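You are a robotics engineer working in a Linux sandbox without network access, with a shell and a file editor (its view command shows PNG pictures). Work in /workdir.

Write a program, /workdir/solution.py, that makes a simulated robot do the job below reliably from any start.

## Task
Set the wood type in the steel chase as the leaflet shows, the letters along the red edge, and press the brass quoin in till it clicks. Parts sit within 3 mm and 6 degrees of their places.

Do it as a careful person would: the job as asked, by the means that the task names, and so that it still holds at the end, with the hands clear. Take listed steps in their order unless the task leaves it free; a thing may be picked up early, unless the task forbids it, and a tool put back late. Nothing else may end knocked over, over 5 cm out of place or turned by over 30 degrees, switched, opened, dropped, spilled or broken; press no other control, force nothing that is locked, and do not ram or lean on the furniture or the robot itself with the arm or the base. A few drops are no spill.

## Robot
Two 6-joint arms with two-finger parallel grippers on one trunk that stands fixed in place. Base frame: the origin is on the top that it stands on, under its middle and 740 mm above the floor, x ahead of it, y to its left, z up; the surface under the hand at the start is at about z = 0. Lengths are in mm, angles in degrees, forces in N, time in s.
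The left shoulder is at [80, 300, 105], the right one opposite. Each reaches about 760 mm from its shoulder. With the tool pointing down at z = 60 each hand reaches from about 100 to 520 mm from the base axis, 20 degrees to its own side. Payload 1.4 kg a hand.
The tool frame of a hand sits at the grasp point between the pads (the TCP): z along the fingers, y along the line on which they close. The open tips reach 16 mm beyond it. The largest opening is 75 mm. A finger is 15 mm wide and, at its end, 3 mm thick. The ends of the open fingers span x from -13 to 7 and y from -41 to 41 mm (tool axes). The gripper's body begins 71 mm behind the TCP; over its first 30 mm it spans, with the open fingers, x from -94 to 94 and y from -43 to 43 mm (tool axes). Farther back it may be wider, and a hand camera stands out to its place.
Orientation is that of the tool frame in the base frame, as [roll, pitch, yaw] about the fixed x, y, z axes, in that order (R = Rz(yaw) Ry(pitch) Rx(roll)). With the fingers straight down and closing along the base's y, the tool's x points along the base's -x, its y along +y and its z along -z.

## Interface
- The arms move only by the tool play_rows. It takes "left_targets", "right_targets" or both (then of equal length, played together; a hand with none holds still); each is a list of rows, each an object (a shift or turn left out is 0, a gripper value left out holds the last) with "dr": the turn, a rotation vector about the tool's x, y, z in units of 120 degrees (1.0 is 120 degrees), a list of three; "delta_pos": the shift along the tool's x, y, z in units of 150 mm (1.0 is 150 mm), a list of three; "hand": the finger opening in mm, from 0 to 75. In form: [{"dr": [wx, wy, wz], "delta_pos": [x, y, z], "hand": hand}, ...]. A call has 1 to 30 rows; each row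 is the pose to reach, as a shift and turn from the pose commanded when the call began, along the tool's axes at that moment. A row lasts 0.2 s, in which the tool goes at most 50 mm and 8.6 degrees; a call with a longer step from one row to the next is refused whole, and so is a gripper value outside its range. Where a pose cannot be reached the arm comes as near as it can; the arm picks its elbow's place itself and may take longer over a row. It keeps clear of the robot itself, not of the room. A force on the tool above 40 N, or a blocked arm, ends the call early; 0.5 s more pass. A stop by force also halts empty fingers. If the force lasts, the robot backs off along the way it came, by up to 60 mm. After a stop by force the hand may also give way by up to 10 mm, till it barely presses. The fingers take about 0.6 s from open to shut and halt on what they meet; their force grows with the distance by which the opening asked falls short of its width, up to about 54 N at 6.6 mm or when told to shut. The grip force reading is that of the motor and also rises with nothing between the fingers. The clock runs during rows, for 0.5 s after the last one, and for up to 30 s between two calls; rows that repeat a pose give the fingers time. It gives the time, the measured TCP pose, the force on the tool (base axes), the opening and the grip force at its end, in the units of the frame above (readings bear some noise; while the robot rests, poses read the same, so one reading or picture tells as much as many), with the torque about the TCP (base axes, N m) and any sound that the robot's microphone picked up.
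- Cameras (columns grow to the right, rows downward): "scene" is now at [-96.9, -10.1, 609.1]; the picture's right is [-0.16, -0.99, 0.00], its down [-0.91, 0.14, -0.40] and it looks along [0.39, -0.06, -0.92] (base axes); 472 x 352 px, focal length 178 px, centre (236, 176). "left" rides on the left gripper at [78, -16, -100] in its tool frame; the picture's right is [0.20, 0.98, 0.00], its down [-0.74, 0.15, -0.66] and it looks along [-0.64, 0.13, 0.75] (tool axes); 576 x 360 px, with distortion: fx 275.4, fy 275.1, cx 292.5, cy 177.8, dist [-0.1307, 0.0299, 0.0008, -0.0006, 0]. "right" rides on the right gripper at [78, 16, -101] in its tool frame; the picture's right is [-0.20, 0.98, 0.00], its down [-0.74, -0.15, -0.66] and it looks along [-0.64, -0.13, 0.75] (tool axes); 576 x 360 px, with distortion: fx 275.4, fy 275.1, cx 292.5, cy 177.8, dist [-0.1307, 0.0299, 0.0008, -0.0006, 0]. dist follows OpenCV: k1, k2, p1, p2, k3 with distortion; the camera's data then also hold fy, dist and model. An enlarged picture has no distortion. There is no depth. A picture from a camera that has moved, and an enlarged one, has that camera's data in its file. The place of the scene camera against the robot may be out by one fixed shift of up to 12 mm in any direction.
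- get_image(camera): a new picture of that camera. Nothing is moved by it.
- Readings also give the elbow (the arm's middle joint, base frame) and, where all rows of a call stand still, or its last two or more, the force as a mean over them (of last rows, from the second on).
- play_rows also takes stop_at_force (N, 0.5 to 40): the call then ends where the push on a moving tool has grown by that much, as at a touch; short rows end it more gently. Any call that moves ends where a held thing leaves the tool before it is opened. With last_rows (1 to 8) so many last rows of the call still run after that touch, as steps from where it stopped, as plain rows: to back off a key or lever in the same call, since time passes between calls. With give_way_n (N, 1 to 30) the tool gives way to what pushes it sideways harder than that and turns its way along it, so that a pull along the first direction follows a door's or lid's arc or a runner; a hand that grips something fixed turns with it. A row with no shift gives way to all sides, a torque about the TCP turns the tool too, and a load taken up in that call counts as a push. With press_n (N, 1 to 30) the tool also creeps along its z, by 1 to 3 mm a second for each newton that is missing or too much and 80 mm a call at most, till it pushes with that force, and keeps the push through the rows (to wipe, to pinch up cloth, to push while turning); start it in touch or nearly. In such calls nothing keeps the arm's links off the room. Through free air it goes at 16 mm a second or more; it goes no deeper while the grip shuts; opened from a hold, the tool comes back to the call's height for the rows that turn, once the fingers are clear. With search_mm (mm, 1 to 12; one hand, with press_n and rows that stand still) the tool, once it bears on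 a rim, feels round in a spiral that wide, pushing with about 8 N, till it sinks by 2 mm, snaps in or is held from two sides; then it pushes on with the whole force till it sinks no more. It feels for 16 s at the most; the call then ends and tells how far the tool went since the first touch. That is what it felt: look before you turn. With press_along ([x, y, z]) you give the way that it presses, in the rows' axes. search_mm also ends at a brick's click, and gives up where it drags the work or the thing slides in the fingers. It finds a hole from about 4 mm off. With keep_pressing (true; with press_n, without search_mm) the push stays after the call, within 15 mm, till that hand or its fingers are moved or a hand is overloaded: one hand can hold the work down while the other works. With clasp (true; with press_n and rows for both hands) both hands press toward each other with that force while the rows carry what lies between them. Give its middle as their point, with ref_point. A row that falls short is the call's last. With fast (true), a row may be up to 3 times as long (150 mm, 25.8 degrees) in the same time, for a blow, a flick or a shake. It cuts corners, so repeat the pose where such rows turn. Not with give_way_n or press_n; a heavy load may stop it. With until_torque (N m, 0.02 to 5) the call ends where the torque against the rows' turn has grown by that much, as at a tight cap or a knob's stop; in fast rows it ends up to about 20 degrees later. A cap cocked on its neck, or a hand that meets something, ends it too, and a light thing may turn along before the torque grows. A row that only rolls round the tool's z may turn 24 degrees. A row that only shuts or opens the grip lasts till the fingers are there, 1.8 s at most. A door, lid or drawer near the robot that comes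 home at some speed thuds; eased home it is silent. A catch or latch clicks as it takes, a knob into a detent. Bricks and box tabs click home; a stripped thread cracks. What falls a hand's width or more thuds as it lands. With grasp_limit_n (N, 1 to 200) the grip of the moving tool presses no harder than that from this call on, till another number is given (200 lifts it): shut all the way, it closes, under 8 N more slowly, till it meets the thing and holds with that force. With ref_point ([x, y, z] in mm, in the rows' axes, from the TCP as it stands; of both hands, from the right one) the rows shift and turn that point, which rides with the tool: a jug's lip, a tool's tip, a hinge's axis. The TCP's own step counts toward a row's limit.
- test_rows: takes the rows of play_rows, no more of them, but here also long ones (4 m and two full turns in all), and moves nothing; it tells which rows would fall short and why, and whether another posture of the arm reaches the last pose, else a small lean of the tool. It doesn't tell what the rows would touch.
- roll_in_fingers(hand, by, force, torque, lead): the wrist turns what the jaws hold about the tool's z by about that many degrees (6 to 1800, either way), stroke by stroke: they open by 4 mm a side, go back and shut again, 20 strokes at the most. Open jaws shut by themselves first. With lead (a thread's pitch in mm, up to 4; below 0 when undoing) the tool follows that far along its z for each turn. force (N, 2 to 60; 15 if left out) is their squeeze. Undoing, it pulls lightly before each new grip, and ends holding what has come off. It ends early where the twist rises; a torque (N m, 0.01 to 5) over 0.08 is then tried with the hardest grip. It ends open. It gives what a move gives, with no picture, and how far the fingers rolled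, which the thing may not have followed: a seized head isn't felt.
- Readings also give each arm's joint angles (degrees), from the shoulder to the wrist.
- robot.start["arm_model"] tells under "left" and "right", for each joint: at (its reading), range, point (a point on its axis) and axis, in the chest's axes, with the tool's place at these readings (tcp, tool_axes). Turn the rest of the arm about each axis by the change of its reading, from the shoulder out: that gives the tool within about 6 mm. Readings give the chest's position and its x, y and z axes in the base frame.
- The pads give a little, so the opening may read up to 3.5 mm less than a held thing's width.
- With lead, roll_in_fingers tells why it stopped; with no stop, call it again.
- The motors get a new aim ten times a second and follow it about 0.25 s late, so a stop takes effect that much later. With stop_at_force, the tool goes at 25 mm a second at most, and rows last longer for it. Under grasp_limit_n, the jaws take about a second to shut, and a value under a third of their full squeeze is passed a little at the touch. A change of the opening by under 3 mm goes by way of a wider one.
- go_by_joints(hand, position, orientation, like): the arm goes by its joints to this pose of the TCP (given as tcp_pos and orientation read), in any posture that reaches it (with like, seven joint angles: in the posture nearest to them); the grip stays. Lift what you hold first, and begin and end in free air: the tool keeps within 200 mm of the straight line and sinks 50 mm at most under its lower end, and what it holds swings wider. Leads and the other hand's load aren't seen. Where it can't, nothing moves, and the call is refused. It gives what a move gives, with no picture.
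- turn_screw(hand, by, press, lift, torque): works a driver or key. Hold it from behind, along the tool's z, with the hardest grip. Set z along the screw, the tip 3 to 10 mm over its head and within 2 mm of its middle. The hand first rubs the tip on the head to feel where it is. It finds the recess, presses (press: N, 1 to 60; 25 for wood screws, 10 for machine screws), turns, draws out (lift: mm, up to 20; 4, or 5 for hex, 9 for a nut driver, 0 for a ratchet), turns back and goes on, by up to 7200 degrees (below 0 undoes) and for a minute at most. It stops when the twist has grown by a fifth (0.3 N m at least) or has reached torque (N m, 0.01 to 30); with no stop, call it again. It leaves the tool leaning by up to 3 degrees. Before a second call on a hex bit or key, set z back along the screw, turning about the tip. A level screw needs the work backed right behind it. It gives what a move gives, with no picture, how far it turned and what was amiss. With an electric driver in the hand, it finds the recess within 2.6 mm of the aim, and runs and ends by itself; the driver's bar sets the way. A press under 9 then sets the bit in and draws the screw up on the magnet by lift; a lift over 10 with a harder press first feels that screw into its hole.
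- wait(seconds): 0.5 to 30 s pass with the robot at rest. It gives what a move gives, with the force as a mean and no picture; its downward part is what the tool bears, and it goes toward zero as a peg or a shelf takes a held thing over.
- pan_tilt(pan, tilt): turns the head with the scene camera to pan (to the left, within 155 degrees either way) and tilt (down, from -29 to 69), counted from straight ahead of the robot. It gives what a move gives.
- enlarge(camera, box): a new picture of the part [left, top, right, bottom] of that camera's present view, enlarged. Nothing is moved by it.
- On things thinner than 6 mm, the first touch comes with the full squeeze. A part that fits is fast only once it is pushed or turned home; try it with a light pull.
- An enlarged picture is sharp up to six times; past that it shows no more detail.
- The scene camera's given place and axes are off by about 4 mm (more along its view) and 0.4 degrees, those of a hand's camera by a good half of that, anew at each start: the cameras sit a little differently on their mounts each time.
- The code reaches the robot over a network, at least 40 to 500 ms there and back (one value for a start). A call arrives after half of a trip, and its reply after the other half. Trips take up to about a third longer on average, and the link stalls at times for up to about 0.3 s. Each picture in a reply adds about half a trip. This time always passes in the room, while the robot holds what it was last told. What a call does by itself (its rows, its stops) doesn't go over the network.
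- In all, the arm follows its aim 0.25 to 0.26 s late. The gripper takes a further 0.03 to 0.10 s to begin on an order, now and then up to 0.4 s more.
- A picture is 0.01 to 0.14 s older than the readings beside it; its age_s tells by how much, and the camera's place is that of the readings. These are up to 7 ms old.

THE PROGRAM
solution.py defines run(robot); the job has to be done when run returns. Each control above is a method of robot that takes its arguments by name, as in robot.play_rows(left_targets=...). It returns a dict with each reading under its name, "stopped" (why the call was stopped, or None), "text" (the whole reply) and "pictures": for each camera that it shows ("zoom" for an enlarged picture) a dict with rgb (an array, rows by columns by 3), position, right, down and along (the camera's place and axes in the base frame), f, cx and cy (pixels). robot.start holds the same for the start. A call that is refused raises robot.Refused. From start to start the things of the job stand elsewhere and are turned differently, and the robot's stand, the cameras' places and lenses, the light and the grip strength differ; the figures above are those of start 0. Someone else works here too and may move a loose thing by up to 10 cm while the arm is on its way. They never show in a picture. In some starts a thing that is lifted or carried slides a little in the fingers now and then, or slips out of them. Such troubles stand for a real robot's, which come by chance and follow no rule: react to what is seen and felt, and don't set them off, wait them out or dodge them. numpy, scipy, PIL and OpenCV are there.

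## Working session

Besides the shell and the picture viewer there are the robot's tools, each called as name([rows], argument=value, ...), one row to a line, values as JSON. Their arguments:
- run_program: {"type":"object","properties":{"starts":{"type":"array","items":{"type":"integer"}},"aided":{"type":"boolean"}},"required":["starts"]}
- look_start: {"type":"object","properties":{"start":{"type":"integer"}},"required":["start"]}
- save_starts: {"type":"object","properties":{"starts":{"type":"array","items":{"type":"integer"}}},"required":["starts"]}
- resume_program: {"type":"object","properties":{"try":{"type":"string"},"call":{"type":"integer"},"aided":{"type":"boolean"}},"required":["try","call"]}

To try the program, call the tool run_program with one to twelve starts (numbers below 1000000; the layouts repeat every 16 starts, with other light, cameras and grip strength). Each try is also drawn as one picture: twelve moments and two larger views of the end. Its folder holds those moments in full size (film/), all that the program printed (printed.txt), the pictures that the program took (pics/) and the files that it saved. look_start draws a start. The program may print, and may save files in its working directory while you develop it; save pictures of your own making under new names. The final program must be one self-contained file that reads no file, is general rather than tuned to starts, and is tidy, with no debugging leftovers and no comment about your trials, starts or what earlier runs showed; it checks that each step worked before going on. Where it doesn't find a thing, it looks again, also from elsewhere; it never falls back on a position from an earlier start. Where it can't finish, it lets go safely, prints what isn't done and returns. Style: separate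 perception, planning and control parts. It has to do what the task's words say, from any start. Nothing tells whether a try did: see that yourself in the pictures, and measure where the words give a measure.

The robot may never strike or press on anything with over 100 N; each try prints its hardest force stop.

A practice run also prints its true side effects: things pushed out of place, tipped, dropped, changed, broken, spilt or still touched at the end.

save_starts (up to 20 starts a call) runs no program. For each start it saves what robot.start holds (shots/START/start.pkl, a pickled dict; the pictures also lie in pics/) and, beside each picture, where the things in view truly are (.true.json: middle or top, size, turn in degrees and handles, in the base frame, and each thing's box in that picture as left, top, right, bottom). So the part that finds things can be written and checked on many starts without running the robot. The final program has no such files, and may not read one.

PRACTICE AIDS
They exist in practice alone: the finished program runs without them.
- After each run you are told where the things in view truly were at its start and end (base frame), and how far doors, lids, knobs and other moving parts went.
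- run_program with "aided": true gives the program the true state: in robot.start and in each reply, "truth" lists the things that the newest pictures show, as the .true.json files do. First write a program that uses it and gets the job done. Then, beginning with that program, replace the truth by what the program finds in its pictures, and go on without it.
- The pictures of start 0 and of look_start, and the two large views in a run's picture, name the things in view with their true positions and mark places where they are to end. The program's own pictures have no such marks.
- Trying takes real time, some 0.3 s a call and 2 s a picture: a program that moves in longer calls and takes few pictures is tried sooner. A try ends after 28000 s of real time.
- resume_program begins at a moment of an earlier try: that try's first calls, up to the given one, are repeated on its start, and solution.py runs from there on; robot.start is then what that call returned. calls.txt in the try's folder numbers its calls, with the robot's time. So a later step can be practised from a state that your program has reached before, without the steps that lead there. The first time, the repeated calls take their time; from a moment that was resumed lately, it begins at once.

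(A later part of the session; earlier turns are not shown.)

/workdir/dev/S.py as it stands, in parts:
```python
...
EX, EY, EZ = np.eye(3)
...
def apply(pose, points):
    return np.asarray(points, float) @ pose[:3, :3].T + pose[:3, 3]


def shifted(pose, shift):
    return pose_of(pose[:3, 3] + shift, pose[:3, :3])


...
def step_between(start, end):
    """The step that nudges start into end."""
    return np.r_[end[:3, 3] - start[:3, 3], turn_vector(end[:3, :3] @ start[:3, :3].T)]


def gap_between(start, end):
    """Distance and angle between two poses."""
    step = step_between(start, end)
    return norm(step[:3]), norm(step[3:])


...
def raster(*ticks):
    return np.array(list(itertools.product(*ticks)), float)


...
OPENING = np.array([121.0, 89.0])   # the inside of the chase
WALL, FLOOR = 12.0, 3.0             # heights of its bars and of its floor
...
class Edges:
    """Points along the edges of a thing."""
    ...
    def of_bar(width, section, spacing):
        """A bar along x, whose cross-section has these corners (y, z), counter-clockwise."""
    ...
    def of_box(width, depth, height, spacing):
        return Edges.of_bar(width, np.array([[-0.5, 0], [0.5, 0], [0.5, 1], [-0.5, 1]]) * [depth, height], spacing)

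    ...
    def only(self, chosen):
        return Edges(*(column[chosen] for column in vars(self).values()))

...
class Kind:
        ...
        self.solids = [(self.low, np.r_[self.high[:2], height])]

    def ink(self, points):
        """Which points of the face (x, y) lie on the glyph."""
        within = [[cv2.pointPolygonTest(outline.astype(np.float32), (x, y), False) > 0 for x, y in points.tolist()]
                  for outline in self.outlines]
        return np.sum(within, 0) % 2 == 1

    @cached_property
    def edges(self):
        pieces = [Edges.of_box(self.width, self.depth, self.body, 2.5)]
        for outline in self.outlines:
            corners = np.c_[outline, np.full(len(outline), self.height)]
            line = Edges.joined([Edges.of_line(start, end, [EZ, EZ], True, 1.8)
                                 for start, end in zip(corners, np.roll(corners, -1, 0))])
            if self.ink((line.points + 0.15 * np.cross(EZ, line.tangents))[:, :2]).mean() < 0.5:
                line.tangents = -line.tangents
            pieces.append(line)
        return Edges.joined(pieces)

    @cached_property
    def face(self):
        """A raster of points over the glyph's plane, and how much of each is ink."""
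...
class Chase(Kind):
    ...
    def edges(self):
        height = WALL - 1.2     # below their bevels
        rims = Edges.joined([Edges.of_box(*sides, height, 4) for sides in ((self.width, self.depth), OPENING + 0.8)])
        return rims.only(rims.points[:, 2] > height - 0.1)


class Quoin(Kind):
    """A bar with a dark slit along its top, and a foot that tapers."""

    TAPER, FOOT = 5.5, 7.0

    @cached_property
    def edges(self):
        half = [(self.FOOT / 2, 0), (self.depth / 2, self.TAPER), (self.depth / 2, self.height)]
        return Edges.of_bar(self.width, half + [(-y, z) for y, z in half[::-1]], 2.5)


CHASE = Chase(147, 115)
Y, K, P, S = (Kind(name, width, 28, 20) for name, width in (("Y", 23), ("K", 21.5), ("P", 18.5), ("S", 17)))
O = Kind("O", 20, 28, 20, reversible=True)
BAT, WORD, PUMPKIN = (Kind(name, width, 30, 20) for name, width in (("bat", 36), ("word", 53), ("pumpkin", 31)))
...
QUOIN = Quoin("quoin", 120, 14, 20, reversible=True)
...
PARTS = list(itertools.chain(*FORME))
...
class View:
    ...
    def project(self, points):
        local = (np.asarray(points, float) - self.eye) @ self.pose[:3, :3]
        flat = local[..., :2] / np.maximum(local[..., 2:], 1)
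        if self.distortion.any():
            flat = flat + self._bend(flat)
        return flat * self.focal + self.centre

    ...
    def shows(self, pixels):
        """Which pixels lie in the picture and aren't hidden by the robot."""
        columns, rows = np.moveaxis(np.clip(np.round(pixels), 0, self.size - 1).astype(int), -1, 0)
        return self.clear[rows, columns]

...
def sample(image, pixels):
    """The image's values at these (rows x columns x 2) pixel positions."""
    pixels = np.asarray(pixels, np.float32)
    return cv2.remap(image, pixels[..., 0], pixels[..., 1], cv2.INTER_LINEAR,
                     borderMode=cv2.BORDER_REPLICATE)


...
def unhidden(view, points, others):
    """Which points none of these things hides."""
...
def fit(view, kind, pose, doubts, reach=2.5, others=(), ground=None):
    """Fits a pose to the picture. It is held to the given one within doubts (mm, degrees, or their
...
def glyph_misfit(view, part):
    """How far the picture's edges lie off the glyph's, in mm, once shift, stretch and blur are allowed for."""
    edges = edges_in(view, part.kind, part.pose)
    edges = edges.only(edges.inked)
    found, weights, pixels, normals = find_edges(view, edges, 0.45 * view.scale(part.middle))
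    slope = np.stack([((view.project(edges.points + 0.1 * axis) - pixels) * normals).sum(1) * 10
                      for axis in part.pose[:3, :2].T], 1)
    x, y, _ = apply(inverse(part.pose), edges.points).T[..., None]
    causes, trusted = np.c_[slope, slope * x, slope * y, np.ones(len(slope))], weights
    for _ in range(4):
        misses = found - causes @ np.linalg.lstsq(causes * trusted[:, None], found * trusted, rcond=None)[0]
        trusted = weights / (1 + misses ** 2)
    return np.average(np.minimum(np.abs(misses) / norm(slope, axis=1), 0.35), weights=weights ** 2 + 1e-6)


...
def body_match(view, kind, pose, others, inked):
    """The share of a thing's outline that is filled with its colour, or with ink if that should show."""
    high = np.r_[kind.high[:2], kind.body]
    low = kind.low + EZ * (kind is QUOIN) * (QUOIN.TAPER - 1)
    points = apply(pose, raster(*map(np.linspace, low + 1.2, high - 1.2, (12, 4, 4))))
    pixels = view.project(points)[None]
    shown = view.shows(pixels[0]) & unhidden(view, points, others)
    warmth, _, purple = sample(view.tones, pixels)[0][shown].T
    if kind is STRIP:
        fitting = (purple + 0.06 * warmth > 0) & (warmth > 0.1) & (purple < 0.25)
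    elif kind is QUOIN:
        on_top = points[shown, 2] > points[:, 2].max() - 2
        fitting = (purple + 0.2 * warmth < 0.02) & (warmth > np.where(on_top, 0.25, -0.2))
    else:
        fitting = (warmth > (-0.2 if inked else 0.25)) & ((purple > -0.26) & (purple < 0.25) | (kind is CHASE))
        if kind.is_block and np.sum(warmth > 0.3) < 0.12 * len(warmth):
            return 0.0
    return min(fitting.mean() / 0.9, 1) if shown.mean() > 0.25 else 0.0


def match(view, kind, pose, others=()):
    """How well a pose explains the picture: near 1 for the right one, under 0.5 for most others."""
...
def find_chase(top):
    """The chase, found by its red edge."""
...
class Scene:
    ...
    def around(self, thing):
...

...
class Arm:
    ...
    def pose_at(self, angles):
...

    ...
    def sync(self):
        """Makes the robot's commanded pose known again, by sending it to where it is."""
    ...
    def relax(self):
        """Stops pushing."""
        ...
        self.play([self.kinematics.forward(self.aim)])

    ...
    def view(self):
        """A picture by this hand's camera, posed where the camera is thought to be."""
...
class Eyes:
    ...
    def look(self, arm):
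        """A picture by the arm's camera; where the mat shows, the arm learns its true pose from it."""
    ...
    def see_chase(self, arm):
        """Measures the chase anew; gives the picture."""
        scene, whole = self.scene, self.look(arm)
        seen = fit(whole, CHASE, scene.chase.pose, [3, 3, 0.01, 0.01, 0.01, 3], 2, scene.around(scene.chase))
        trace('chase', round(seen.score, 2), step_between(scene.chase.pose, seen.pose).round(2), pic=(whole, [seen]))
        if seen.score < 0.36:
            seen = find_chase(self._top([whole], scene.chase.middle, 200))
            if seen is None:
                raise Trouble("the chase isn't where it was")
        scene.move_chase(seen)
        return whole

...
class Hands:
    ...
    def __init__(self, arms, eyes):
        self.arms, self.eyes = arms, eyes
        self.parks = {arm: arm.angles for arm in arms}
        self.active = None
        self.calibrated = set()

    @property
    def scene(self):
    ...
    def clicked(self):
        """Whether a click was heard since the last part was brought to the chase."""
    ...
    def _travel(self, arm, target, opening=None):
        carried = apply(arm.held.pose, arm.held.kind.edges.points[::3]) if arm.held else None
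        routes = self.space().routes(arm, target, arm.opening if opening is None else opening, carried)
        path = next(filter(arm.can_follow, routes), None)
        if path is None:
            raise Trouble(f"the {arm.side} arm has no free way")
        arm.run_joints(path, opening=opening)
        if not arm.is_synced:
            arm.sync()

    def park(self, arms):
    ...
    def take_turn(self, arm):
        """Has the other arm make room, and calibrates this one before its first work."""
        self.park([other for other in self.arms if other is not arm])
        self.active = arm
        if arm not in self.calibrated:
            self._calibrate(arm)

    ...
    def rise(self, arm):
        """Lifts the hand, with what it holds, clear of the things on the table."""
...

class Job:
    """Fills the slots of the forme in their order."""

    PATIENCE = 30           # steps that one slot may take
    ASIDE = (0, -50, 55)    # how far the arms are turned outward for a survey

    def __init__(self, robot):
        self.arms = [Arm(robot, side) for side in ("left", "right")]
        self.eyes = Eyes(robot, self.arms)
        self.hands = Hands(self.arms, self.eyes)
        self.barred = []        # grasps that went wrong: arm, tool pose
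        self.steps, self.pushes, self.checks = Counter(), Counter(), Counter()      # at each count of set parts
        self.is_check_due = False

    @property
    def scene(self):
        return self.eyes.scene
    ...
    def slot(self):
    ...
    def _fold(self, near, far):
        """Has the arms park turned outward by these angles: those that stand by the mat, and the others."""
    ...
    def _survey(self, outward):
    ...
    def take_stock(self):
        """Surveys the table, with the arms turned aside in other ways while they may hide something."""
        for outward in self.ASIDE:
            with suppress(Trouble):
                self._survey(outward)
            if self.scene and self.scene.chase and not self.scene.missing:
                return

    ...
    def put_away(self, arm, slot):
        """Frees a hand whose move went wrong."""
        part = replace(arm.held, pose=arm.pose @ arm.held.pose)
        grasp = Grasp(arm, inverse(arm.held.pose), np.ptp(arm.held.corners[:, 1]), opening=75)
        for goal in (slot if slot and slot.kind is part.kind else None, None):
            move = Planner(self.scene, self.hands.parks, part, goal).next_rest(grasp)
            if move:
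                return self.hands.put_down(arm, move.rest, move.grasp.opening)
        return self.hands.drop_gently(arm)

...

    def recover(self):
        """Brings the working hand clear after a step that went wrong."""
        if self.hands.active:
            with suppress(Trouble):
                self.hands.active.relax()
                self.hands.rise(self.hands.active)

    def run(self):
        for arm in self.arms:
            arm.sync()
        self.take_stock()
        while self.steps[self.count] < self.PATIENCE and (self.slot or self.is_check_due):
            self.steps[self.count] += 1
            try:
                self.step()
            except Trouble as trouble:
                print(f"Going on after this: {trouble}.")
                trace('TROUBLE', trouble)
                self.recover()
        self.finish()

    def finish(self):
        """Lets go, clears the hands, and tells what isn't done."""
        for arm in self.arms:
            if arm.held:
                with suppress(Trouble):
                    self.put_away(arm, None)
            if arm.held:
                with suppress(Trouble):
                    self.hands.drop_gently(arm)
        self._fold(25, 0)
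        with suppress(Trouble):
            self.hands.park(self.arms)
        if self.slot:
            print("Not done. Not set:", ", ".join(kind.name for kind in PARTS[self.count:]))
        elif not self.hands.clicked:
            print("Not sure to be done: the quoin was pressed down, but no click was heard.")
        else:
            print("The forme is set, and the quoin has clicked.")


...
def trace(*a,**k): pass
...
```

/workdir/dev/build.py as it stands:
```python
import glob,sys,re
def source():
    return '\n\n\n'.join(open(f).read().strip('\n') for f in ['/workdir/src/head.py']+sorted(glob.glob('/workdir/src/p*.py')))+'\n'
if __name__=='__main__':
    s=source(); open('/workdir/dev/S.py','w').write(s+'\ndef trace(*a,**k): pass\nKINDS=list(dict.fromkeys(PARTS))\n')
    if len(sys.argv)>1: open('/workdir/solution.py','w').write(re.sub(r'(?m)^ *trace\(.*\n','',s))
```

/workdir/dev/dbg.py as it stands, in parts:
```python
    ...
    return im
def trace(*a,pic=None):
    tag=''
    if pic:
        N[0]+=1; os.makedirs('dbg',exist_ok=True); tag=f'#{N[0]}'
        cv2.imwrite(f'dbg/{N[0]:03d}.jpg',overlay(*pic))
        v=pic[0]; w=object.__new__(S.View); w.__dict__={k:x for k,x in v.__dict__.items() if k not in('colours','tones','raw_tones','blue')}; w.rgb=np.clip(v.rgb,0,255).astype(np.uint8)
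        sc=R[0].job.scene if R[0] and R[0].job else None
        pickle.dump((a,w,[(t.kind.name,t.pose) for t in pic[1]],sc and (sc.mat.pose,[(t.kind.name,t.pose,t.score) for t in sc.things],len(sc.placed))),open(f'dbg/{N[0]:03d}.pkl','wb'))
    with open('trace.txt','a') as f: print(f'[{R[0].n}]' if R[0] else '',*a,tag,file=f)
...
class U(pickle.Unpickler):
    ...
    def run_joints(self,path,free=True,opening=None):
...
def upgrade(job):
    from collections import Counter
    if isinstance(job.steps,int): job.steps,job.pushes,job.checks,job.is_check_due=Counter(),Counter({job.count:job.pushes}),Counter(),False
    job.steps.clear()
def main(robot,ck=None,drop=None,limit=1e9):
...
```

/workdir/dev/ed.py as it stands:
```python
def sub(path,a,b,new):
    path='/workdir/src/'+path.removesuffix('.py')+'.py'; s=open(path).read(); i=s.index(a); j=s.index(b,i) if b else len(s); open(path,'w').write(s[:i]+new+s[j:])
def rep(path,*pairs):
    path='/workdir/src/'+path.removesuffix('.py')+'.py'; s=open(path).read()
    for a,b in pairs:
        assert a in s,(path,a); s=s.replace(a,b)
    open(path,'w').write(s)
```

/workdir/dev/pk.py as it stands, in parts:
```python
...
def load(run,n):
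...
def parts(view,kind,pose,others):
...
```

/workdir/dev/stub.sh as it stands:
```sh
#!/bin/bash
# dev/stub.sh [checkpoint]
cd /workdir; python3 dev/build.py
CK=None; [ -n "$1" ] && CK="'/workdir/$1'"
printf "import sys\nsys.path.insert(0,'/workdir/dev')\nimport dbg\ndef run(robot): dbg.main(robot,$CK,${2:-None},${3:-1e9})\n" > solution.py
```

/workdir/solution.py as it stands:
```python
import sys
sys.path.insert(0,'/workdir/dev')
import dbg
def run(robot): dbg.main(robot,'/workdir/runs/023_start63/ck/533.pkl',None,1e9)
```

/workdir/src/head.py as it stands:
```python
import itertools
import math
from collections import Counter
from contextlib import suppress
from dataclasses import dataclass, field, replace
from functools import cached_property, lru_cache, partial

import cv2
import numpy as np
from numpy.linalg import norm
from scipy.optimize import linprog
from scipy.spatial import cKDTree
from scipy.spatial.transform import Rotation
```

View /workdir/pics/a.png

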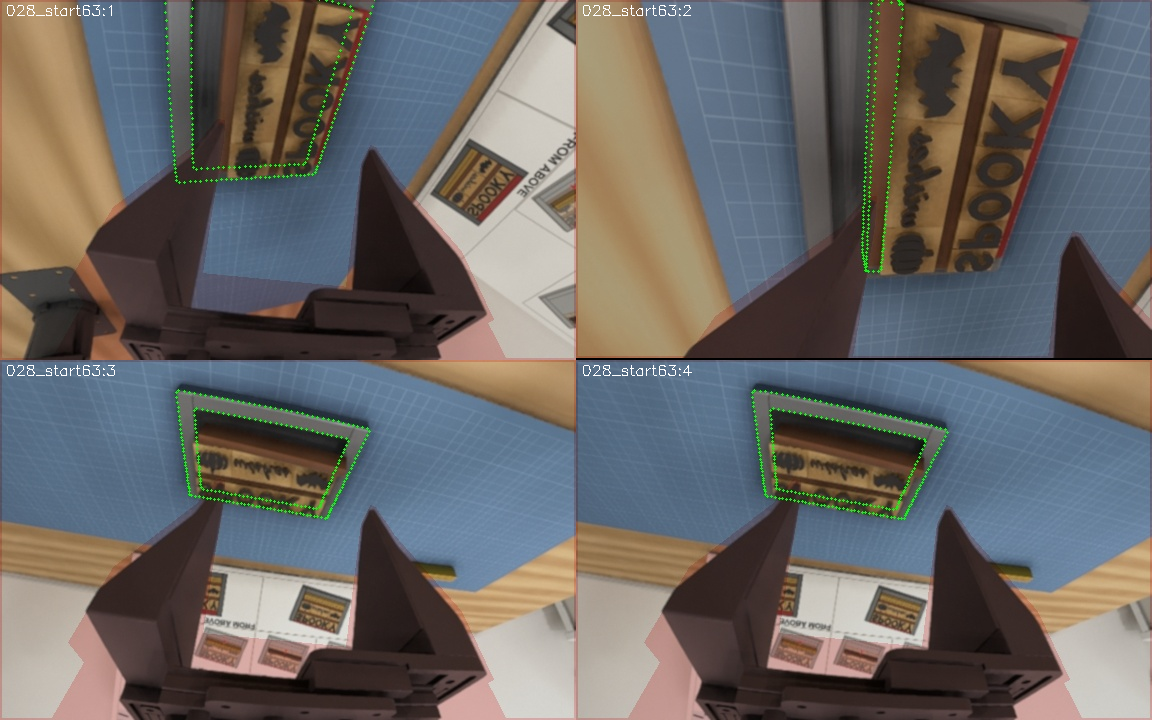

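```bash
cd /workdir && cat > /tmp/t.py <<'E'
import sys; sys.path.insert(0,'/workdir/dev')
from pk import *
import S as M, glob
def top_match(view,pose,others):
    pts=np.array([[x,y,WALL] for x in np.linspace(-67,67,11) for y in (-51,51)]+[[x,y,WALL] for x in (-67,67) for y in np.linspace(-40,40,7)])
    pts=apply(pose,pts); px=view.project(pts)[None]; sh=view.shows(px[0])&unhidden(view,pts,others)
    w=sample(view.tones,px)[0][sh][:,0]
    return round(float((w>-0.2).mean()),2),int(sh.sum()),np.percentile(w,[10,50]).round(2)
for run,n in (('028_start63',3),('028_start63',4),('028_start63',5),('027_start63',7),('028_start63',1),('028_start63',8)):
    a,v,ths,sc=load(run,n)
    print(run,n,a[1],parts(v,CHASE,ths[0].pose,sc.around(sc.chase)),top_match(v,ths[0].pose,sc.around(sc.chase)))
import re
res=[]
for run in ('023_start48','023_start55','023_start57','023_start61','023_start63','023_start70'):
    ns=[int(m) for m in re.findall(r'\] chase .*#(\d+)',open(f'runs/{run}/trace.txt').read())]
    out=[]
    for n in ns:
        a,v,ths,sc=load(run,n); p=parts(v,CHASE,ths[0].pose,sc.around(sc.chase)); t=top_match(v,ths[0].pose,sc.around(sc.chase))
        out.append([p['edge'],p['body'],t[0],t[1],t[2][0]])
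    print(run,len(ns),np.min(out,0),np.median(out,0))
E
python3 /tmp/t.py
```

```text
028_start63 3 0.34 {'n': 145, 'edge': np.float64(0.71), 'body': np.float64(0.69), 'slit': None} (1.0, 27, array([0.  , 0.02]))
028_start63 4 0.3 {'n': 145, 'edge': np.float64(0.68), 'body': np.float64(0.66), 'slit': None} (1.0, 27, array([0.  , 0.01]))
028_start63 5 0.27 {'n': 139, 'edge': np.float64(0.71), 'body': np.float64(0.62), 'slit': None} (1.0, 27, array([0.  , 0.01]))
027_start63 7 0.48 {'n': 146, 'edge': np.float64(0.75), 'body': np.float64(0.8), 'slit': None} (1.0, 27, array([0.  , 0.04]))
028_start63 1 0.76 {'n': 107, 'edge': np.float64(0.76), 'body': 1, 'slit': None} (1.0, 10, array([-0.03, -0.01]))
028_start63 8 0.76 {'n': 114, 'edge': np.float64(0.76), 'body': 1, 'slit': None} (1.0, 18, array([-0.03, -0.  ]))
023_start48 29 [ 0.65  0.98  1.   15.   -0.08] [ 0.72  1.    1.   22.   -0.07]
023_start55 30 [ 0.7   1.    1.   12.   -0.03] [ 0.73  1.    1.   20.   -0.03]
023_start57 4 [ 0.55  1.    1.   14.   -0.09] [ 0.57  1.    1.   16.5  -0.09]
023_start61 32 [ 0.62  0.99  1.   12.   -0.08] [ 0.69  1.    1.   23.   -0.04]
023_start63 31 [ 0.58  0.98  1.   10.   -0.09] [ 0.71  1.    1.   20.   -0.04]Traceback (most recent call last):
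  File "/tmp/t.py", line 20, in <module>
    print(run,len(ns),np.min(out,0),np.median(out,0))
                      ~~~~~~^^^^^^^
    return _wrapreduction(a, np.minimum, 'min', axis, None, out,
                          keepdims=keepdims, initial=initial, where=where)
    return ufunc.reduce(obj, axis, dtype, out, **passkwargs)
           ~~~~~~~~~~~~^^^^^^^^^^^^^^^^^^^^^^^^^^^^^^^^^^^^^
ValueError: zero-size array to reduction operation minimum which has no identity
```

```bash
cd /workdir && cat > /tmp/e.py <<'E'
import sys; sys.path.insert(0,'/workdir/dev')
from ed import *
rep('p1_things',
('''    @cached_property
    def face(self):''','''    @cached_property
    def bulk(self):
        """Points all through it, which show in its colour."""
        return raster(*map(np.linspace, self.low + 1.2, self.solids[0][1] - 1.2, (12, 4, 4)))

    @cached_property
    def face(self):'''),
('''        return rims.only(rims.points[:, 2] > height - 0.1)
''','''        return rims.only(rims.points[:, 2] > height - 0.1)

    @cached_property
    def bulk(self):
        """Only the tops of its bars; its other faces mirror the mat."""
        points = Edges.of_box(*(self.high[:2] + OPENING / 2), WALL, 6).points
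        return points[points[:, 2] > WALL - 0.1]
'''),
('''        return Edges.of_bar(self.width, half + [(-y, z) for y, z in half[::-1]], 2.5)
''','''        return Edges.of_bar(self.width, half + [(-y, z) for y, z in half[::-1]], 2.5)

    @cached_property
    def bulk(self):
        return raster(*map(np.linspace, self.low + [1.2, 1.2, self.TAPER], self.high - 1.2, (12, 4, 4)))
'''))
rep('p3_things',
('''    high = np.r_[kind.high[:2], kind.body]
    low = kind.low + EZ * (kind is QUOIN) * (QUOIN.TAPER - 1)
    points = apply(pose, raster(*map(np.linspace, low + 1.2, high - 1.2, (12, 4, 4))))
''','''    points = apply(pose, kind.bulk)
'''),
('if shown.mean() > 0.25 else 0.0','if shown.mean() > 0.2 else 0.0'))
rep('p8_eyes',('if seen.score < 0.36:\n            seen = find_chase','if seen.score < 0.42:\n            seen = find_chase'))
E
python3 /tmp/e.py; python3 dev/build.py; cat > /tmp/t.py <<'E'
import sys; sys.path.insert(0,'/workdir/dev')
from pk import *
import re
for run,n in (('028_start63',3),('028_start63',5),('028_start63',1)):
    a,v,ths,sc=load(run,n)
    print(round(match(v,CHASE,ths[0].pose,sc.around(sc.chase)),2),[[round(float(fit(v,CHASE,shifted(sc.chase.pose,np.array(w)*d),[3,3,.01,.01,.01,3],2,sc.around(sc.chase)).score),2) for w in ((1,0,0),(0,1,0),(-1,0,0),(0,-1,0))] for d in (7,13,20)])
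for run in ('023_start48','023_start55','023_start57','023_start61','023_start63'):
    ns=[int(m) for m in re.findall(r'\] chase .*#(\d+)',open(f'runs/{run}/trace.txt').read())]
    out=[]
    for n in ns:
        a,v,ths,sc=load(run,n); out.append(match(v,CHASE,ths[0].pose,sc.around(sc.chase)))
    ns=[int(m) for m in re.findall(r'\] survey .*#(\d+)',open(f'runs/{run}/trace.txt').read())]
    a,v,ths,sc=load(run,ns[0]); c=find_chase(v)
    print(run,np.min(out).round(2),np.median(out).round(2),'survey',c and round(c.score,2))
E
python3 /tmp/t.py;  dev/stub.sh runs/023_start63/ck/533.pkl
```

```text
0.71 [[0.41, 0.17, 0.58, 0.36], [0.34, 0.21, 0.24, 0.2], [0.2, 0.15, 0.19, 0.14]]
0.71 [[0.46, 0.16, 0.58, 0.16], [0.33, 0.2, 0.24, 0.2], [0.21, 0.15, 0.19, 0.13]]
0.76 [[0.09, 0.76, 0.0, 0.33], [0.1, 0.77, 0.0, 0.29], [0.04, 0.75, 0.0, 0.27]]
023_start48 0.65 0.72 survey 0.76
023_start55 0.7 0.74 survey 0.78
023_start57 0.55 0.57 survey 0.74
023_start61 0.62 0.69 survey 0.7
023_start63 0.58 0.71 survey 0.73
```

resume_program(try="023_start63", call=533)

```text
start 63: the program ran to its end; ended at 849 s after 80 calls; force stops 0; side effects: none; picture: runs/029_start63/film.png
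truly, at the start (base frame, mm): letter y block middle [293.0, -303.0, 18.0], turned 64.0 degrees; letter k block middle [160.0, 166.0, 17.0], turned -41.0 degrees; letter o block middle [267.0, 106.0, 18.0], turned 4.0 degrees; letter o block middle [422.0, 91.0, 18.0], turned 81.0 degrees; letter p block middle [256.0, 380.0, 18.0], turned 132.0 degrees; letter s block middle [419.0, 33.0, 18.0], turned -45.0 degrees; bat block middle [131.0, 12.0, 12.0], turned -128.0 degrees; word block middle [169.0, 285.0, 18.0], turned 174.0 degrees; pumpkin block middle [125.0, -143.0, 12.0], turned -144.0 degrees; spacing strip middle [329.0, 267.0, 15.0], turned 98.0 degrees; spacing strip middle [256.0, -167.0, 15.0], turned 71.0 degrees; spring quoin middle [400.0, 228.0, 16.0], turned -87.0 degrees; type project board middle [315.0, -5.0, 3.0], turned -90.0 degrees; type leaflet middle [592.0, 20.0, 133.0], turned -89.0 degrees; steel chase middle [265.0, -5.0, 12.0], turned -90.0 degrees
truly, at the end (base frame, mm): letter y block middle [296.0, 44.0, 21.0], turned -90.0 degrees; letter k block middle [296.0, 22.0, 21.0], turned -90.0 degrees; letter o block middle [296.0, 1.0, 21.0], turned -90.0 degrees; letter o block middle [296.0, -19.0, 21.0], turned 90.0 degrees; letter p block middle [296.0, -38.0, 21.0], turned -90.0 degrees; letter s block middle [296.0, -57.0, 21.0], turned -90.0 degrees; bat block middle [259.0, 38.0, 21.0], turned -90.0 degrees; word block middle [259.0, -7.0, 21.0], turned -90.0 degrees; pumpkin block middle [259.0, -49.0, 21.0], turned -90.0 degrees; spacing strip middle [240.0, -5.0, 18.0], turned 90.0 degrees; spacing strip middle [278.0, -5.0, 18.0], turned 90.0 degrees; spring quoin middle [228.0, -5.0, 19.0], turned -90.0 degrees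; steel chase middle [265.0, -5.0, 12.0], turned -90.0 degrees; type project board middle [315.0, -5.0, 3.0], turned -90.0 degrees
The forme is set, and the quoin has clicked.
calls 613 cpu 3 MB 159
```

```bash
cd /workdir && cat > /tmp/e.py <<'E'
import sys; sys.path.insert(0,'/workdir/dev')
from ed import *
rep('p9_hands',
('''        self.calibrated = set()
''','''        self.calibrated = set()
        self.way_back = []      # the joint angles by which the active arm came to where it works
'''),
('''        arm.run_joints(path, opening=opening)
        if not arm.is_synced:
            arm.sync()
''','''        self.way_back = [arm.angles, *path][::-1] if arm is self.active else []
        arm.run_joints(path, opening=opening)
        if not arm.is_synced:
            arm.sync()

    def turn_back(self, arm):
        """Takes the empty hand out of a corner by the way it came."""
        way, self.way_back = self.way_back, []
        if way and not arm.held and gap_between(arm.pose, arm.pose_at(way[0]))[0] < 60:
            arm.run_joints(way)
'''),
('''        self.park([other for other in self.arms if other is not arm])
        self.active = arm
''','''        self.park([other for other in self.arms if other is not arm])
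        if arm is not self.active:
            self.active, self.way_back = arm, []
'''))
sub('pa_job','    def recover(self):',None,'''    def recover(self):
        """Brings the working hand clear after a step that went wrong."""
        arm = self.hands.active
        if arm:
            arm.relax()
            self.hands.rise(arm)
            if self.mishaps > 2:
                self.hands.turn_back(arm)

    def finish(self):
        """Lets go, clears the hands, and tells what isn't done."""
        for arm in self.arms:
            if arm.held:
                attempt(self.put_away, arm, None)
            if arm.held:
                attempt(self.hands.drop_gently, arm)
        self._fold(25, 0)
        if not attempt(self.hands.park, self.arms) and self.hands.active:
            attempt(self.hands.turn_back, self.hands.active)
            attempt(self.hands.park, self.arms)
        if self.slot:
            print("Not done. Not set:", ", ".join(kind.name for kind in PARTS[self.count:]))
        elif not self.hands.clicked:
            print("Not sure to be done: the quoin was pressed down, but no click was heard.")
        else:
            print("The forme is set, and the quoin has clicked.")

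    def run(self):
        for arm in self.arms:
            arm.sync()
        self.take_stock()
        while self.steps[self.count] < self.PATIENCE and (self.slot or self.is_check_due):
            self.steps[self.count] += 1
            self.mishaps = 0 if attempt(self.step) else self.mishaps + 1
            if self.mishaps:
                attempt(self.recover)
        self.finish()


def run(robot):
    Job(robot).run()
''')
rep('pa_job',
('''class Job:
''','''def attempt(action, *arguments):
    """Does something and tells whether that went well; nothing that goes wrong in it ends the job."""
    try:
        action(*arguments)
    except Exception as error:
        print(f"Going on after this: {error}.")
        trace('TROUBLE', error, error=error)
        return False
    return True


class Job:
'''),
('''        self.is_check_due = False

    @property
    def scene''','''        self.mishaps = 0        # steps in a row that went wrong
        self.is_check_due = False

    @property
    def scene'''),
('''            with suppress(Trouble):
                self._survey(outward)
''','''            attempt(self._survey, outward)
'''),
('''            with suppress(Trouble):
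                look()
''','''            attempt(look)
'''),
('''        for goal in (slot if slot and slot.kind is part.kind else None, None):
''','''        for goal in (slot if slot and slot.kind is part.kind else None, None) if self.mishaps < 4 else ():
'''))
rep('p7_arm',('''        for _ in range(4):
            step = step_between(self.pose, target)''','''        for _ in range(4):
            step = step_between(self.pose, target)'''))
E
python3 /tmp/e.py
python3 - <<'E'
s=open('/workdir/dev/dbg.py').read()
s=s.replace("def trace(*a,pic=None):\n    tag=''","def trace(*a,pic=None,error=None):\n    tag=''\n    if error is not None and not isinstance(error,S.Trouble): tag=traceback.format_exc()[-1200:]; print('BUG',tag)")
s=s.replace("    job.steps.clear()","    job.steps.clear(); job.__dict__.setdefault('mishaps',0); job.hands.__dict__.setdefault('way_back',[])")
open('/workdir/dev/dbg.py','w').write(s)
E
python3 dev/build.py x; wc solution.py; python3 -c "import solution"; grep -n "trace" solution.py
```

```text
  2694  16236 134020 solution.py
1259:    if np.trace(doubt) < 2.5 ** 2 and norm((view.eye - expected)[:2]) < 3.5:
```

run_program(starts=[67,69])

```text
start 67: the program ran to its end; ended at 841 s after 573 calls; force stops 0; side effects: none; picture: runs/030_start67/film.png
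truly, at the start (base frame, mm): letter y block middle [292.0, -177.0, 18.0], turned -9.0 degrees; letter k block middle [211.0, 257.0, 18.0], turned 167.0 degrees; letter o block middle [382.0, -312.0, 18.0], turned -150.0 degrees; letter o block middle [367.0, 46.0, 18.0], turned 156.0 degrees; letter p block middle [296.0, 404.0, 15.0], turned 152.0 degrees; letter s block middle [386.0, -193.0, 18.0], turned -127.0 degrees; bat block middle [442.0, -229.0, 18.0], turned -83.0 degrees; word block middle [252.0, 172.0, 18.0], turned 63.0 degrees; pumpkin block middle [147.0, -1.0, 15.0], turned -41.0 degrees; spacing strip middle [403.0, 197.0, 15.0], turned 2.0 degrees; spacing strip middle [142.0, -193.0, 12.0], turned -67.0 degrees; spring quoin middle [234.0, 330.0, 16.0], turned 16.0 degrees; type project board middle [315.0, -5.0, 3.0], turned -90.0 degrees; steel chase middle [265.0, -5.0, 12.0], turned -90.0 degrees; type leaflet middle [582.0, 1.0, 133.0], turned -89.0 degrees
truly, at the end (base frame, mm): letter y block middle [296.0, 44.0, 21.0], turned -90.0 degrees; letter k block middle [296.0, 22.0, 21.0], turned -90.0 degrees; letter o block middle [296.0, -19.0, 21.0], turned -90.0 degrees; letter o block middle [296.0, 1.0, 21.0], turned -90.0 degrees; letter p block middle [296.0, -38.0, 21.0], turned -90.0 degrees; letter s block middle [296.0, -56.0, 21.0], turned -90.0 degrees; bat block middle [259.0, 38.0, 21.0], turned -90.0 degrees; word block middle [259.0, -7.0, 21.0], turned -90.0 degrees; pumpkin block middle [259.0, -49.0, 21.0], turned -90.0 degrees; spacing strip middle [240.0, -5.0, 18.0], turned -90.0 degrees; spacing strip middle [278.0, -5.0, 18.0], turned 90.0 degrees; spring quoin middle [228.0, -5.0, 19.0], turned -90.0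 degrees; steel chase middle [265.0, -5.0, 12.0], turned -90.0 degrees; type project board middle [315.0, -5.0, 3.0], turned -90.0 degrees
The forme is set, and the quoin has clicked.

start 69: the program ran to its end; ended at 939 s after 620 calls; force stops 0; side effects: none; picture: runs/030_start69/film.png
truly, at the start (base frame, mm): letter y block middle [112.0, -131.0, 12.0], turned -46.0 degrees; letter k block middle [237.0, 217.0, 18.0], turned 174.0 degrees; letter o block middle [166.0, -131.0, 18.0], turned 21.0 degrees; letter o block middle [444.0, 172.0, 18.0], turned -73.0 degrees; letter p block middle [151.0, 146.0, 15.0], turned -82.0 degrees; letter s block middle [367.0, -291.0, 18.0], turned 7.0 degrees; bat block middle [291.0, -149.0, 18.0], turned -143.0 degrees; word block middle [430.0, 98.0, 18.0], turned 133.0 degrees; pumpkin block middle [197.0, -351.0, 18.0], turned -144.0 degrees; spacing strip middle [324.0, 345.0, 15.0], turned -121.0 degrees; spacing strip middle [408.0, 20.0, 15.0], turned -29.0 degrees; spring quoin middle [280.0, 99.0, 16.0], turned -172.0 degrees; type project board middle [315.0, -5.0, 3.0], turned -90.0 degrees; steel chase middle [265.0, -5.0, 12.0], turned -90.0 degrees; type leaflet middle [582.0, 1.0, 133.0], turned -90.0 degrees
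truly, at the end (base frame, mm): letter y block middle [296.0, 44.0, 21.0], turned -90.0 degrees; letter k block middle [296.0, 22.0, 21.0], turned -90.0 degrees; letter o block middle [296.0, 1.0, 21.0], turned 90.0 degrees; letter o block middle [296.0, -19.0, 21.0], turned -90.0 degrees; letter p block middle [296.0, -38.0, 21.0], turned -90.0 degrees; letter s block middle [296.0, -56.0, 21.0], turned -90.0 degrees; bat block middle [259.0, 38.0, 21.0], turned -90.0 degrees; word block middle [259.0, -7.0, 21.0], turned -90.0 degrees; pumpkin block middle [259.0, -49.0, 21.0], turned -90.0 degrees; spacing strip middle [240.0, -5.0, 18.0], turned 90.0 degrees; spacing strip middle [278.0, -5.0, 18.0], turned -90.0 degrees; spring quoin middle [228.0, -5.0, 19.0], turned 90.0 degrees; steel chase middle [265.0, -5.0, 12.0], turned -90.0 degrees; type project board middle [315.0, -5.0, 3.0], turned -90.0 degrees
The forme is set, and the quoin has clicked.
```

```bash
cd /workdir && mkdir -p keep && cp solution.py keep/solution_030.py
du -sh runs; df -h /workdir | tail -1; dev/stub.sh ""
```

```text
4.8G	runs
/dev/vda        252G  6.6G   75G   9% /
```

run_program(starts=[86,73,64,71,77])

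```text
start 86: the program ran to its end; ended at 964 s after 747 calls; force stops 0; side effects: none; picture: runs/031_start86/film.png
truly, at the start (base frame, mm): letter k block middle [188.0, 2.0, 18.0], turned 90.0 degrees; letter o block middle [449.0, -88.0, 18.0], turned -151.0 degrees; letter p block middle [398.0, -215.0, 18.0], turned 9.0 degrees; letter s block middle [317.0, -423.0, 18.0], turned -96.0 degrees; bat block middle [402.0, -375.0, 18.0], turned 41.0 degrees; word block middle [307.0, 306.0, 16.0], turned 44.0 degrees; pumpkin block middle [157.0, -297.0, 16.0], turned -146.0 degrees; spacing strip middle [190.0, 154.0, 15.0], turned 179.0 degrees; spacing strip middle [376.0, -276.0, 15.0], turned -172.0 degrees; spring quoin middle [183.0, 234.0, 16.0], turned -15.0 degrees; type project board middle [315.0, -105.0, 3.0], turned -90.0 degrees; steel chase middle [265.0, -105.0, 12.0], turned -90.0 degrees; type leaflet middle [588.0, -92.0, 133.0], turned -88.0 degrees
truly, at the end (base frame, mm): letter y block middle [297.0, -56.0, 21.0], turned -90.0 degrees; letter k block middle [297.0, -78.0, 21.0], turned -90.0 degrees; letter o block middle [297.0, -119.0, 21.0], turned -90.0 degrees; letter o block middle [297.0, -99.0, 21.0], turned -90.0 degrees; letter p block middle [297.0, -138.0, 21.0], turned -90.0 degrees; letter s block middle [297.0, -157.0, 21.0], turned -90.0 degrees; bat block middle [260.0, -62.0, 21.0], turned -90.0 degrees; word block middle [260.0, -107.0, 21.0], turned -90.0 degrees; pumpkin block middle [260.0, -149.0, 21.0], turned -90.0 degrees; spacing strip middle [241.0, -105.0, 18.0], turned 90.0 degrees; spacing strip middle [279.0, -105.0, 18.0], turned -90.0 degrees; spring quoin middle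 [229.0, -105.0, 19.0], turned -90.0 degrees; steel chase middle [266.0, -105.0, 12.0], turned -90.0 degrees; type project board middle [315.0, -105.0, 3.0], turned -90.0 degrees; type leaflet middle [588.0, -92.0, 133.0], turned -88.0 degrees
Going on after this: the right arm can't reach the pumpkin.
Going on after this: the pumpkin has turned in the fingers.
Going on after this: the place for the pumpkin isn't free.
The forme is set, and the quoin has clicked.
calls 747 cpu 83 MB 537

start 73: the program ran to its end; ended at 947 s after 826 calls; force stops 0; side effects: none; picture: runs/031_start73/film.png
truly, at the start (base frame, mm): letter k block middle [386.0, 108.0, 18.0], turned 18.0 degrees; letter o block middle [228.0, -309.0, 18.0], turned -12.0 degrees; letter o block middle [232.0, 210.0, 18.0], turned 151.0 degrees; letter p block middle [321.0, 319.0, 18.0], turned -96.0 degrees; letter s block middle [143.0, -231.0, 9.0], turned -142.0 degrees; bat block middle [393.0, -335.0, 18.0], turned -171.0 degrees; word block middle [217.0, 355.0, 16.0], turned 34.0 degrees; pumpkin block middle [416.0, -163.0, 18.0], turned 106.0 degrees; spacing strip middle [314.0, 208.0, 15.0], turned -36.0 degrees; spacing strip middle [269.0, -216.0, 15.0], turned -154.0 degrees; spring quoin middle [134.0, 203.0, 14.0], turned -3.0 degrees; type project board middle [315.0, -55.0, 3.0], turned -90.0 degrees; steel chase middle [265.0, -55.0, 12.0], turned -90.0 degrees; type leaflet middle [590.0, -54.0, 133.0], turned -92.0 degrees
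truly, at the end (base frame, mm): letter y block middle [296.0, -6.0, 21.0], turned -90.0 degrees; letter k block middle [296.0, -28.0, 21.0], turned -90.0 degrees; letter o block middle [296.0, -69.0, 21.0], turned 90.0 degrees; letter o block middle [296.0, -49.0, 21.0], turned 90.0 degrees; letter p block middle [296.0, -88.0, 21.0], turned -90.0 degrees; letter s block middle [296.0, -107.0, 21.0], turned -90.0 degrees; bat block middle [259.0, -12.0, 21.0], turned -90.0 degrees; word block middle [259.0, -57.0, 21.0], turned -90.0 degrees; pumpkin block middle [259.0, -100.0, 21.0], turned -90.0 degrees; spacing strip middle [240.0, -55.0, 18.0], turned -90.0 degrees; spacing strip middle [278.0, -55.0, 18.0], turned -90.0 degrees; spring quoin middle [228.0, -55.0, 19.0], turned 90.0 degrees; steel chase middle [265.0, -55.0, 12.0], turned -90.0 degrees; type project board middle [315.0, -55.0, 3.0], turned -90.0 degrees
Going on after this: the fingers met something at the word.
Going on after this: no hand can take hold of the pumpkin.
The forme is set, and the quoin has clicked.
calls 826 cpu 77 MB 530

start 64: the program ran to its end; ended at 887 s after 748 calls; force stops 0; side effects: none; picture: runs/031_start64/film.png
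truly, at the start (base frame, mm): letter y block middle [425.0, -210.0, 18.0], turned 26.0 degrees; letter k block middle [179.0, 131.0, 18.0], turned 104.0 degrees; letter o block middle [151.0, -305.0, 12.0], turned 167.0 degrees; letter o block middle [112.0, -38.0, 12.0], turned -54.0 degrees; letter p block middle [158.0, -235.0, 16.0], turned 141.0 degrees; letter s block middle [429.0, -263.0, 18.0], turned -133.0 degrees; bat block middle [281.0, -292.0, 18.0], turned -113.0 degrees; word block middle [309.0, 249.0, 18.0], turned 72.0 degrees; pumpkin block middle [221.0, -211.0, 18.0], turned -4.0 degrees; spacing strip middle [420.0, 65.0, 15.0], turned 176.0 degrees; spacing strip middle [340.0, -438.0, 15.0], turned 130.0 degrees; spring quoin middle [168.0, 65.0, 16.0], turned 33.0 degrees; type project board middle [315.0, -105.0, 3.0], turned -90.0 degrees; steel chase middle [265.0, -105.0, 12.0], turned -90.0 degrees; type leaflet middle [590.0, -105.0, 133.0], turned -90.0 degrees
truly, at the end (base frame, mm): letter y block middle [296.0, -56.0, 21.0], turned -90.0 degrees; letter k block middle [296.0, -78.0, 21.0], turned -90.0 degrees; letter o block middle [296.0, -119.0, 21.0], turned -90.0 degrees; letter o block middle [296.0, -99.0, 21.0], turned -90.0 degrees; letter p block middle [296.0, -139.0, 21.0], turned -90.0 degrees; letter s block middle [296.0, -156.0, 21.0], turned -90.0 degrees; bat block middle [259.0, -62.0, 21.0], turned -90.0 degrees; word block middle [259.0, -107.0, 21.0], turned -90.0 degrees; pumpkin block middle [259.0, -150.0, 21.0], turned -90.0 degrees; spacing strip middle [278.0, -105.0, 18.0], turned 90.0 degrees; spacing strip middle [240.0, -105.0, 18.0], turned -90.0 degrees; spring quoin middle [228.0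, -105.0, 19.0], turned 90.0 degrees; steel chase middle [266.0, -105.0, 12.0], turned -90.0 degrees; type project board middle [315.0, -105.0, 3.0], turned -90.0 degrees; type leaflet middle [590.0, -105.0, 133.0], turned -90.0 degrees
Going on after this: the fingers met something at the strip.
The forme is set, and the quoin has clicked.
calls 748 cpu 70 MB 568

start 71: the program ran to its end; ended at 832 s after 658 calls; force stops 0; side effects: none; picture: runs/031_start71/film.png
truly, at the start (base frame, mm): letter y block middle [169.0, 110.0, 18.0], turned 66.0 degrees; letter k block middle [385.0, 124.0, 18.0], turned 120.0 degrees; letter o block middle [402.0, 338.0, 18.0], turned 105.0 degrees; letter o block middle [327.0, 536.0, 18.0], turned -43.0 degrees; letter p block middle [359.0, 600.0, 17.0], turned -20.0 degrees; letter s block middle [68.0, -162.0, 12.0], turned -99.0 degrees; bat block middle [436.0, 63.0, 18.0], turned 137.0 degrees; word block middle [343.0, 361.0, 18.0], turned -64.0 degrees; pumpkin block middle [214.0, 92.0, 18.0], turned -90.0 degrees; spacing strip middle [444.0, 445.0, 15.0], turned -115.0 degrees; spacing strip middle [226.0, -169.0, 15.0], turned 31.0 degrees; spring quoin middle [379.0, 229.0, 16.0], turned 122.0 degrees; type project board middle [315.0, 195.0, 3.0], turned -90.0 degrees; type leaflet middle [591.0, 261.0, 133.0], turned -90.0 degrees; steel chase middle [265.0, 195.0, 12.0], turned -90.0 degrees
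truly, at the end (base frame, mm): letter y block middle [296.0, 244.0, 21.0], turned -90.0 degrees; letter k block middle [296.0, 222.0, 21.0], turned -90.0 degrees; letter o block middle [296.0, 201.0, 21.0], turned 90.0 degrees; letter o block middle [296.0, 181.0, 21.0], turned 90.0 degrees; letter p block middle [296.0, 162.0, 21.0], turned -90.0 degrees; letter s block middle [296.0, 144.0, 21.0], turned -90.0 degrees; bat block middle [259.0, 238.0, 21.0], turned -90.0 degrees; word block middle [259.0, 193.0, 21.0], turned -90.0 degrees; pumpkin block middle [259.0, 151.0, 21.0], turned -90.0 degrees; spacing strip middle [278.0, 196.0, 18.0], turned 90.0 degrees; spacing strip middle [240.0, 195.0, 18.0], turned -90.0 degrees; spring quoin middle [228.0, 195.0, 19.0], turned 90.0 degrees; steel chase middle [265.0, 195.0, 12.0], turned -90.0 degrees; type project board middle [315.0, 195.0, 3.0], turned -90.0 degrees; type leaflet middle [591.0, 261.0, 133.0], turned -90.0 degrees
Going on after this: the left arm can't reach the S.
Going on after this: the left arm has no free way.
The forme is set, and the quoin has clicked.
calls 658 cpu 52 MB 567

start 77: the program ran to its end; ended at 664 s after 560 calls; force stops 0; side effects: none; picture: runs/031_start77/film.png
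truly, at the start (base frame, mm): letter y block middle [125.0, 36.0, 12.0], turned 179.0 degrees; letter k block middle [219.0, 166.0, 18.0], turned 106.0 degrees; letter o block middle [210.0, -276.0, 18.0], turned -107.0 degrees; letter o block middle [372.0, 230.0, 18.0], turned 150.0 degrees; letter p block middle [363.0, 44.0, 18.0], turned 170.0 degrees; letter s block middle [436.0, -154.0, 18.0], turned -147.0 degrees; bat block middle [434.0, 20.0, 18.0], turned -110.0 degrees; word block middle [436.0, 90.0, 18.0], turned 44.0 degrees; pumpkin block middle [39.0, -136.0, 12.0], turned -156.0 degrees; spacing strip middle [31.0, 152.0, 9.0], turned 94.0 degrees; spacing strip middle [313.0, -311.0, 15.0], turned -48.0 degrees; spring quoin middle [284.0, 277.0, 16.0], turned 100.0 degrees; type project board middle [315.0, -5.0, 3.0], turned -90.0 degrees; steel chase middle [265.0, -5.0, 12.0], turned -90.0 degrees; type leaflet middle [592.0, 1.0, 133.0], turned -89.0 degrees
truly, at the end (base frame, mm): letter y block middle [296.0, 44.0, 21.0], turned -90.0 degrees; letter k block middle [296.0, 22.0, 21.0], turned -90.0 degrees; letter o block middle [296.0, -19.0, 21.0], turned -90.0 degrees; letter o block middle [296.0, 1.0, 21.0], turned 90.0 degrees; letter p block middle [296.0, -38.0, 21.0], turned -90.0 degrees; letter s block middle [296.0, -56.0, 21.0], turned -90.0 degrees; bat block middle [259.0, 38.0, 21.0], turned -90.0 degrees; word block middle [259.0, -7.0, 21.0], turned -90.0 degrees; pumpkin block middle [259.0, -49.0, 21.0], turned -90.0 degrees; spacing strip middle [278.0, -5.0, 18.0], turned 90.0 degrees; spacing strip middle [239.0, -4.0, 18.0], turned 90.0 degrees; spring quoin middle [228.0, -5.0, 19.0], turned 90.0 degrees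; steel chase middle [265.0, -5.0, 12.0], turned -90.0 degrees; type project board middle [315.0, -5.0, 3.0], turned -90.0 degrees
The forme is set, and the quoin has clicked.
calls 560 cpu 44 MB 529
```

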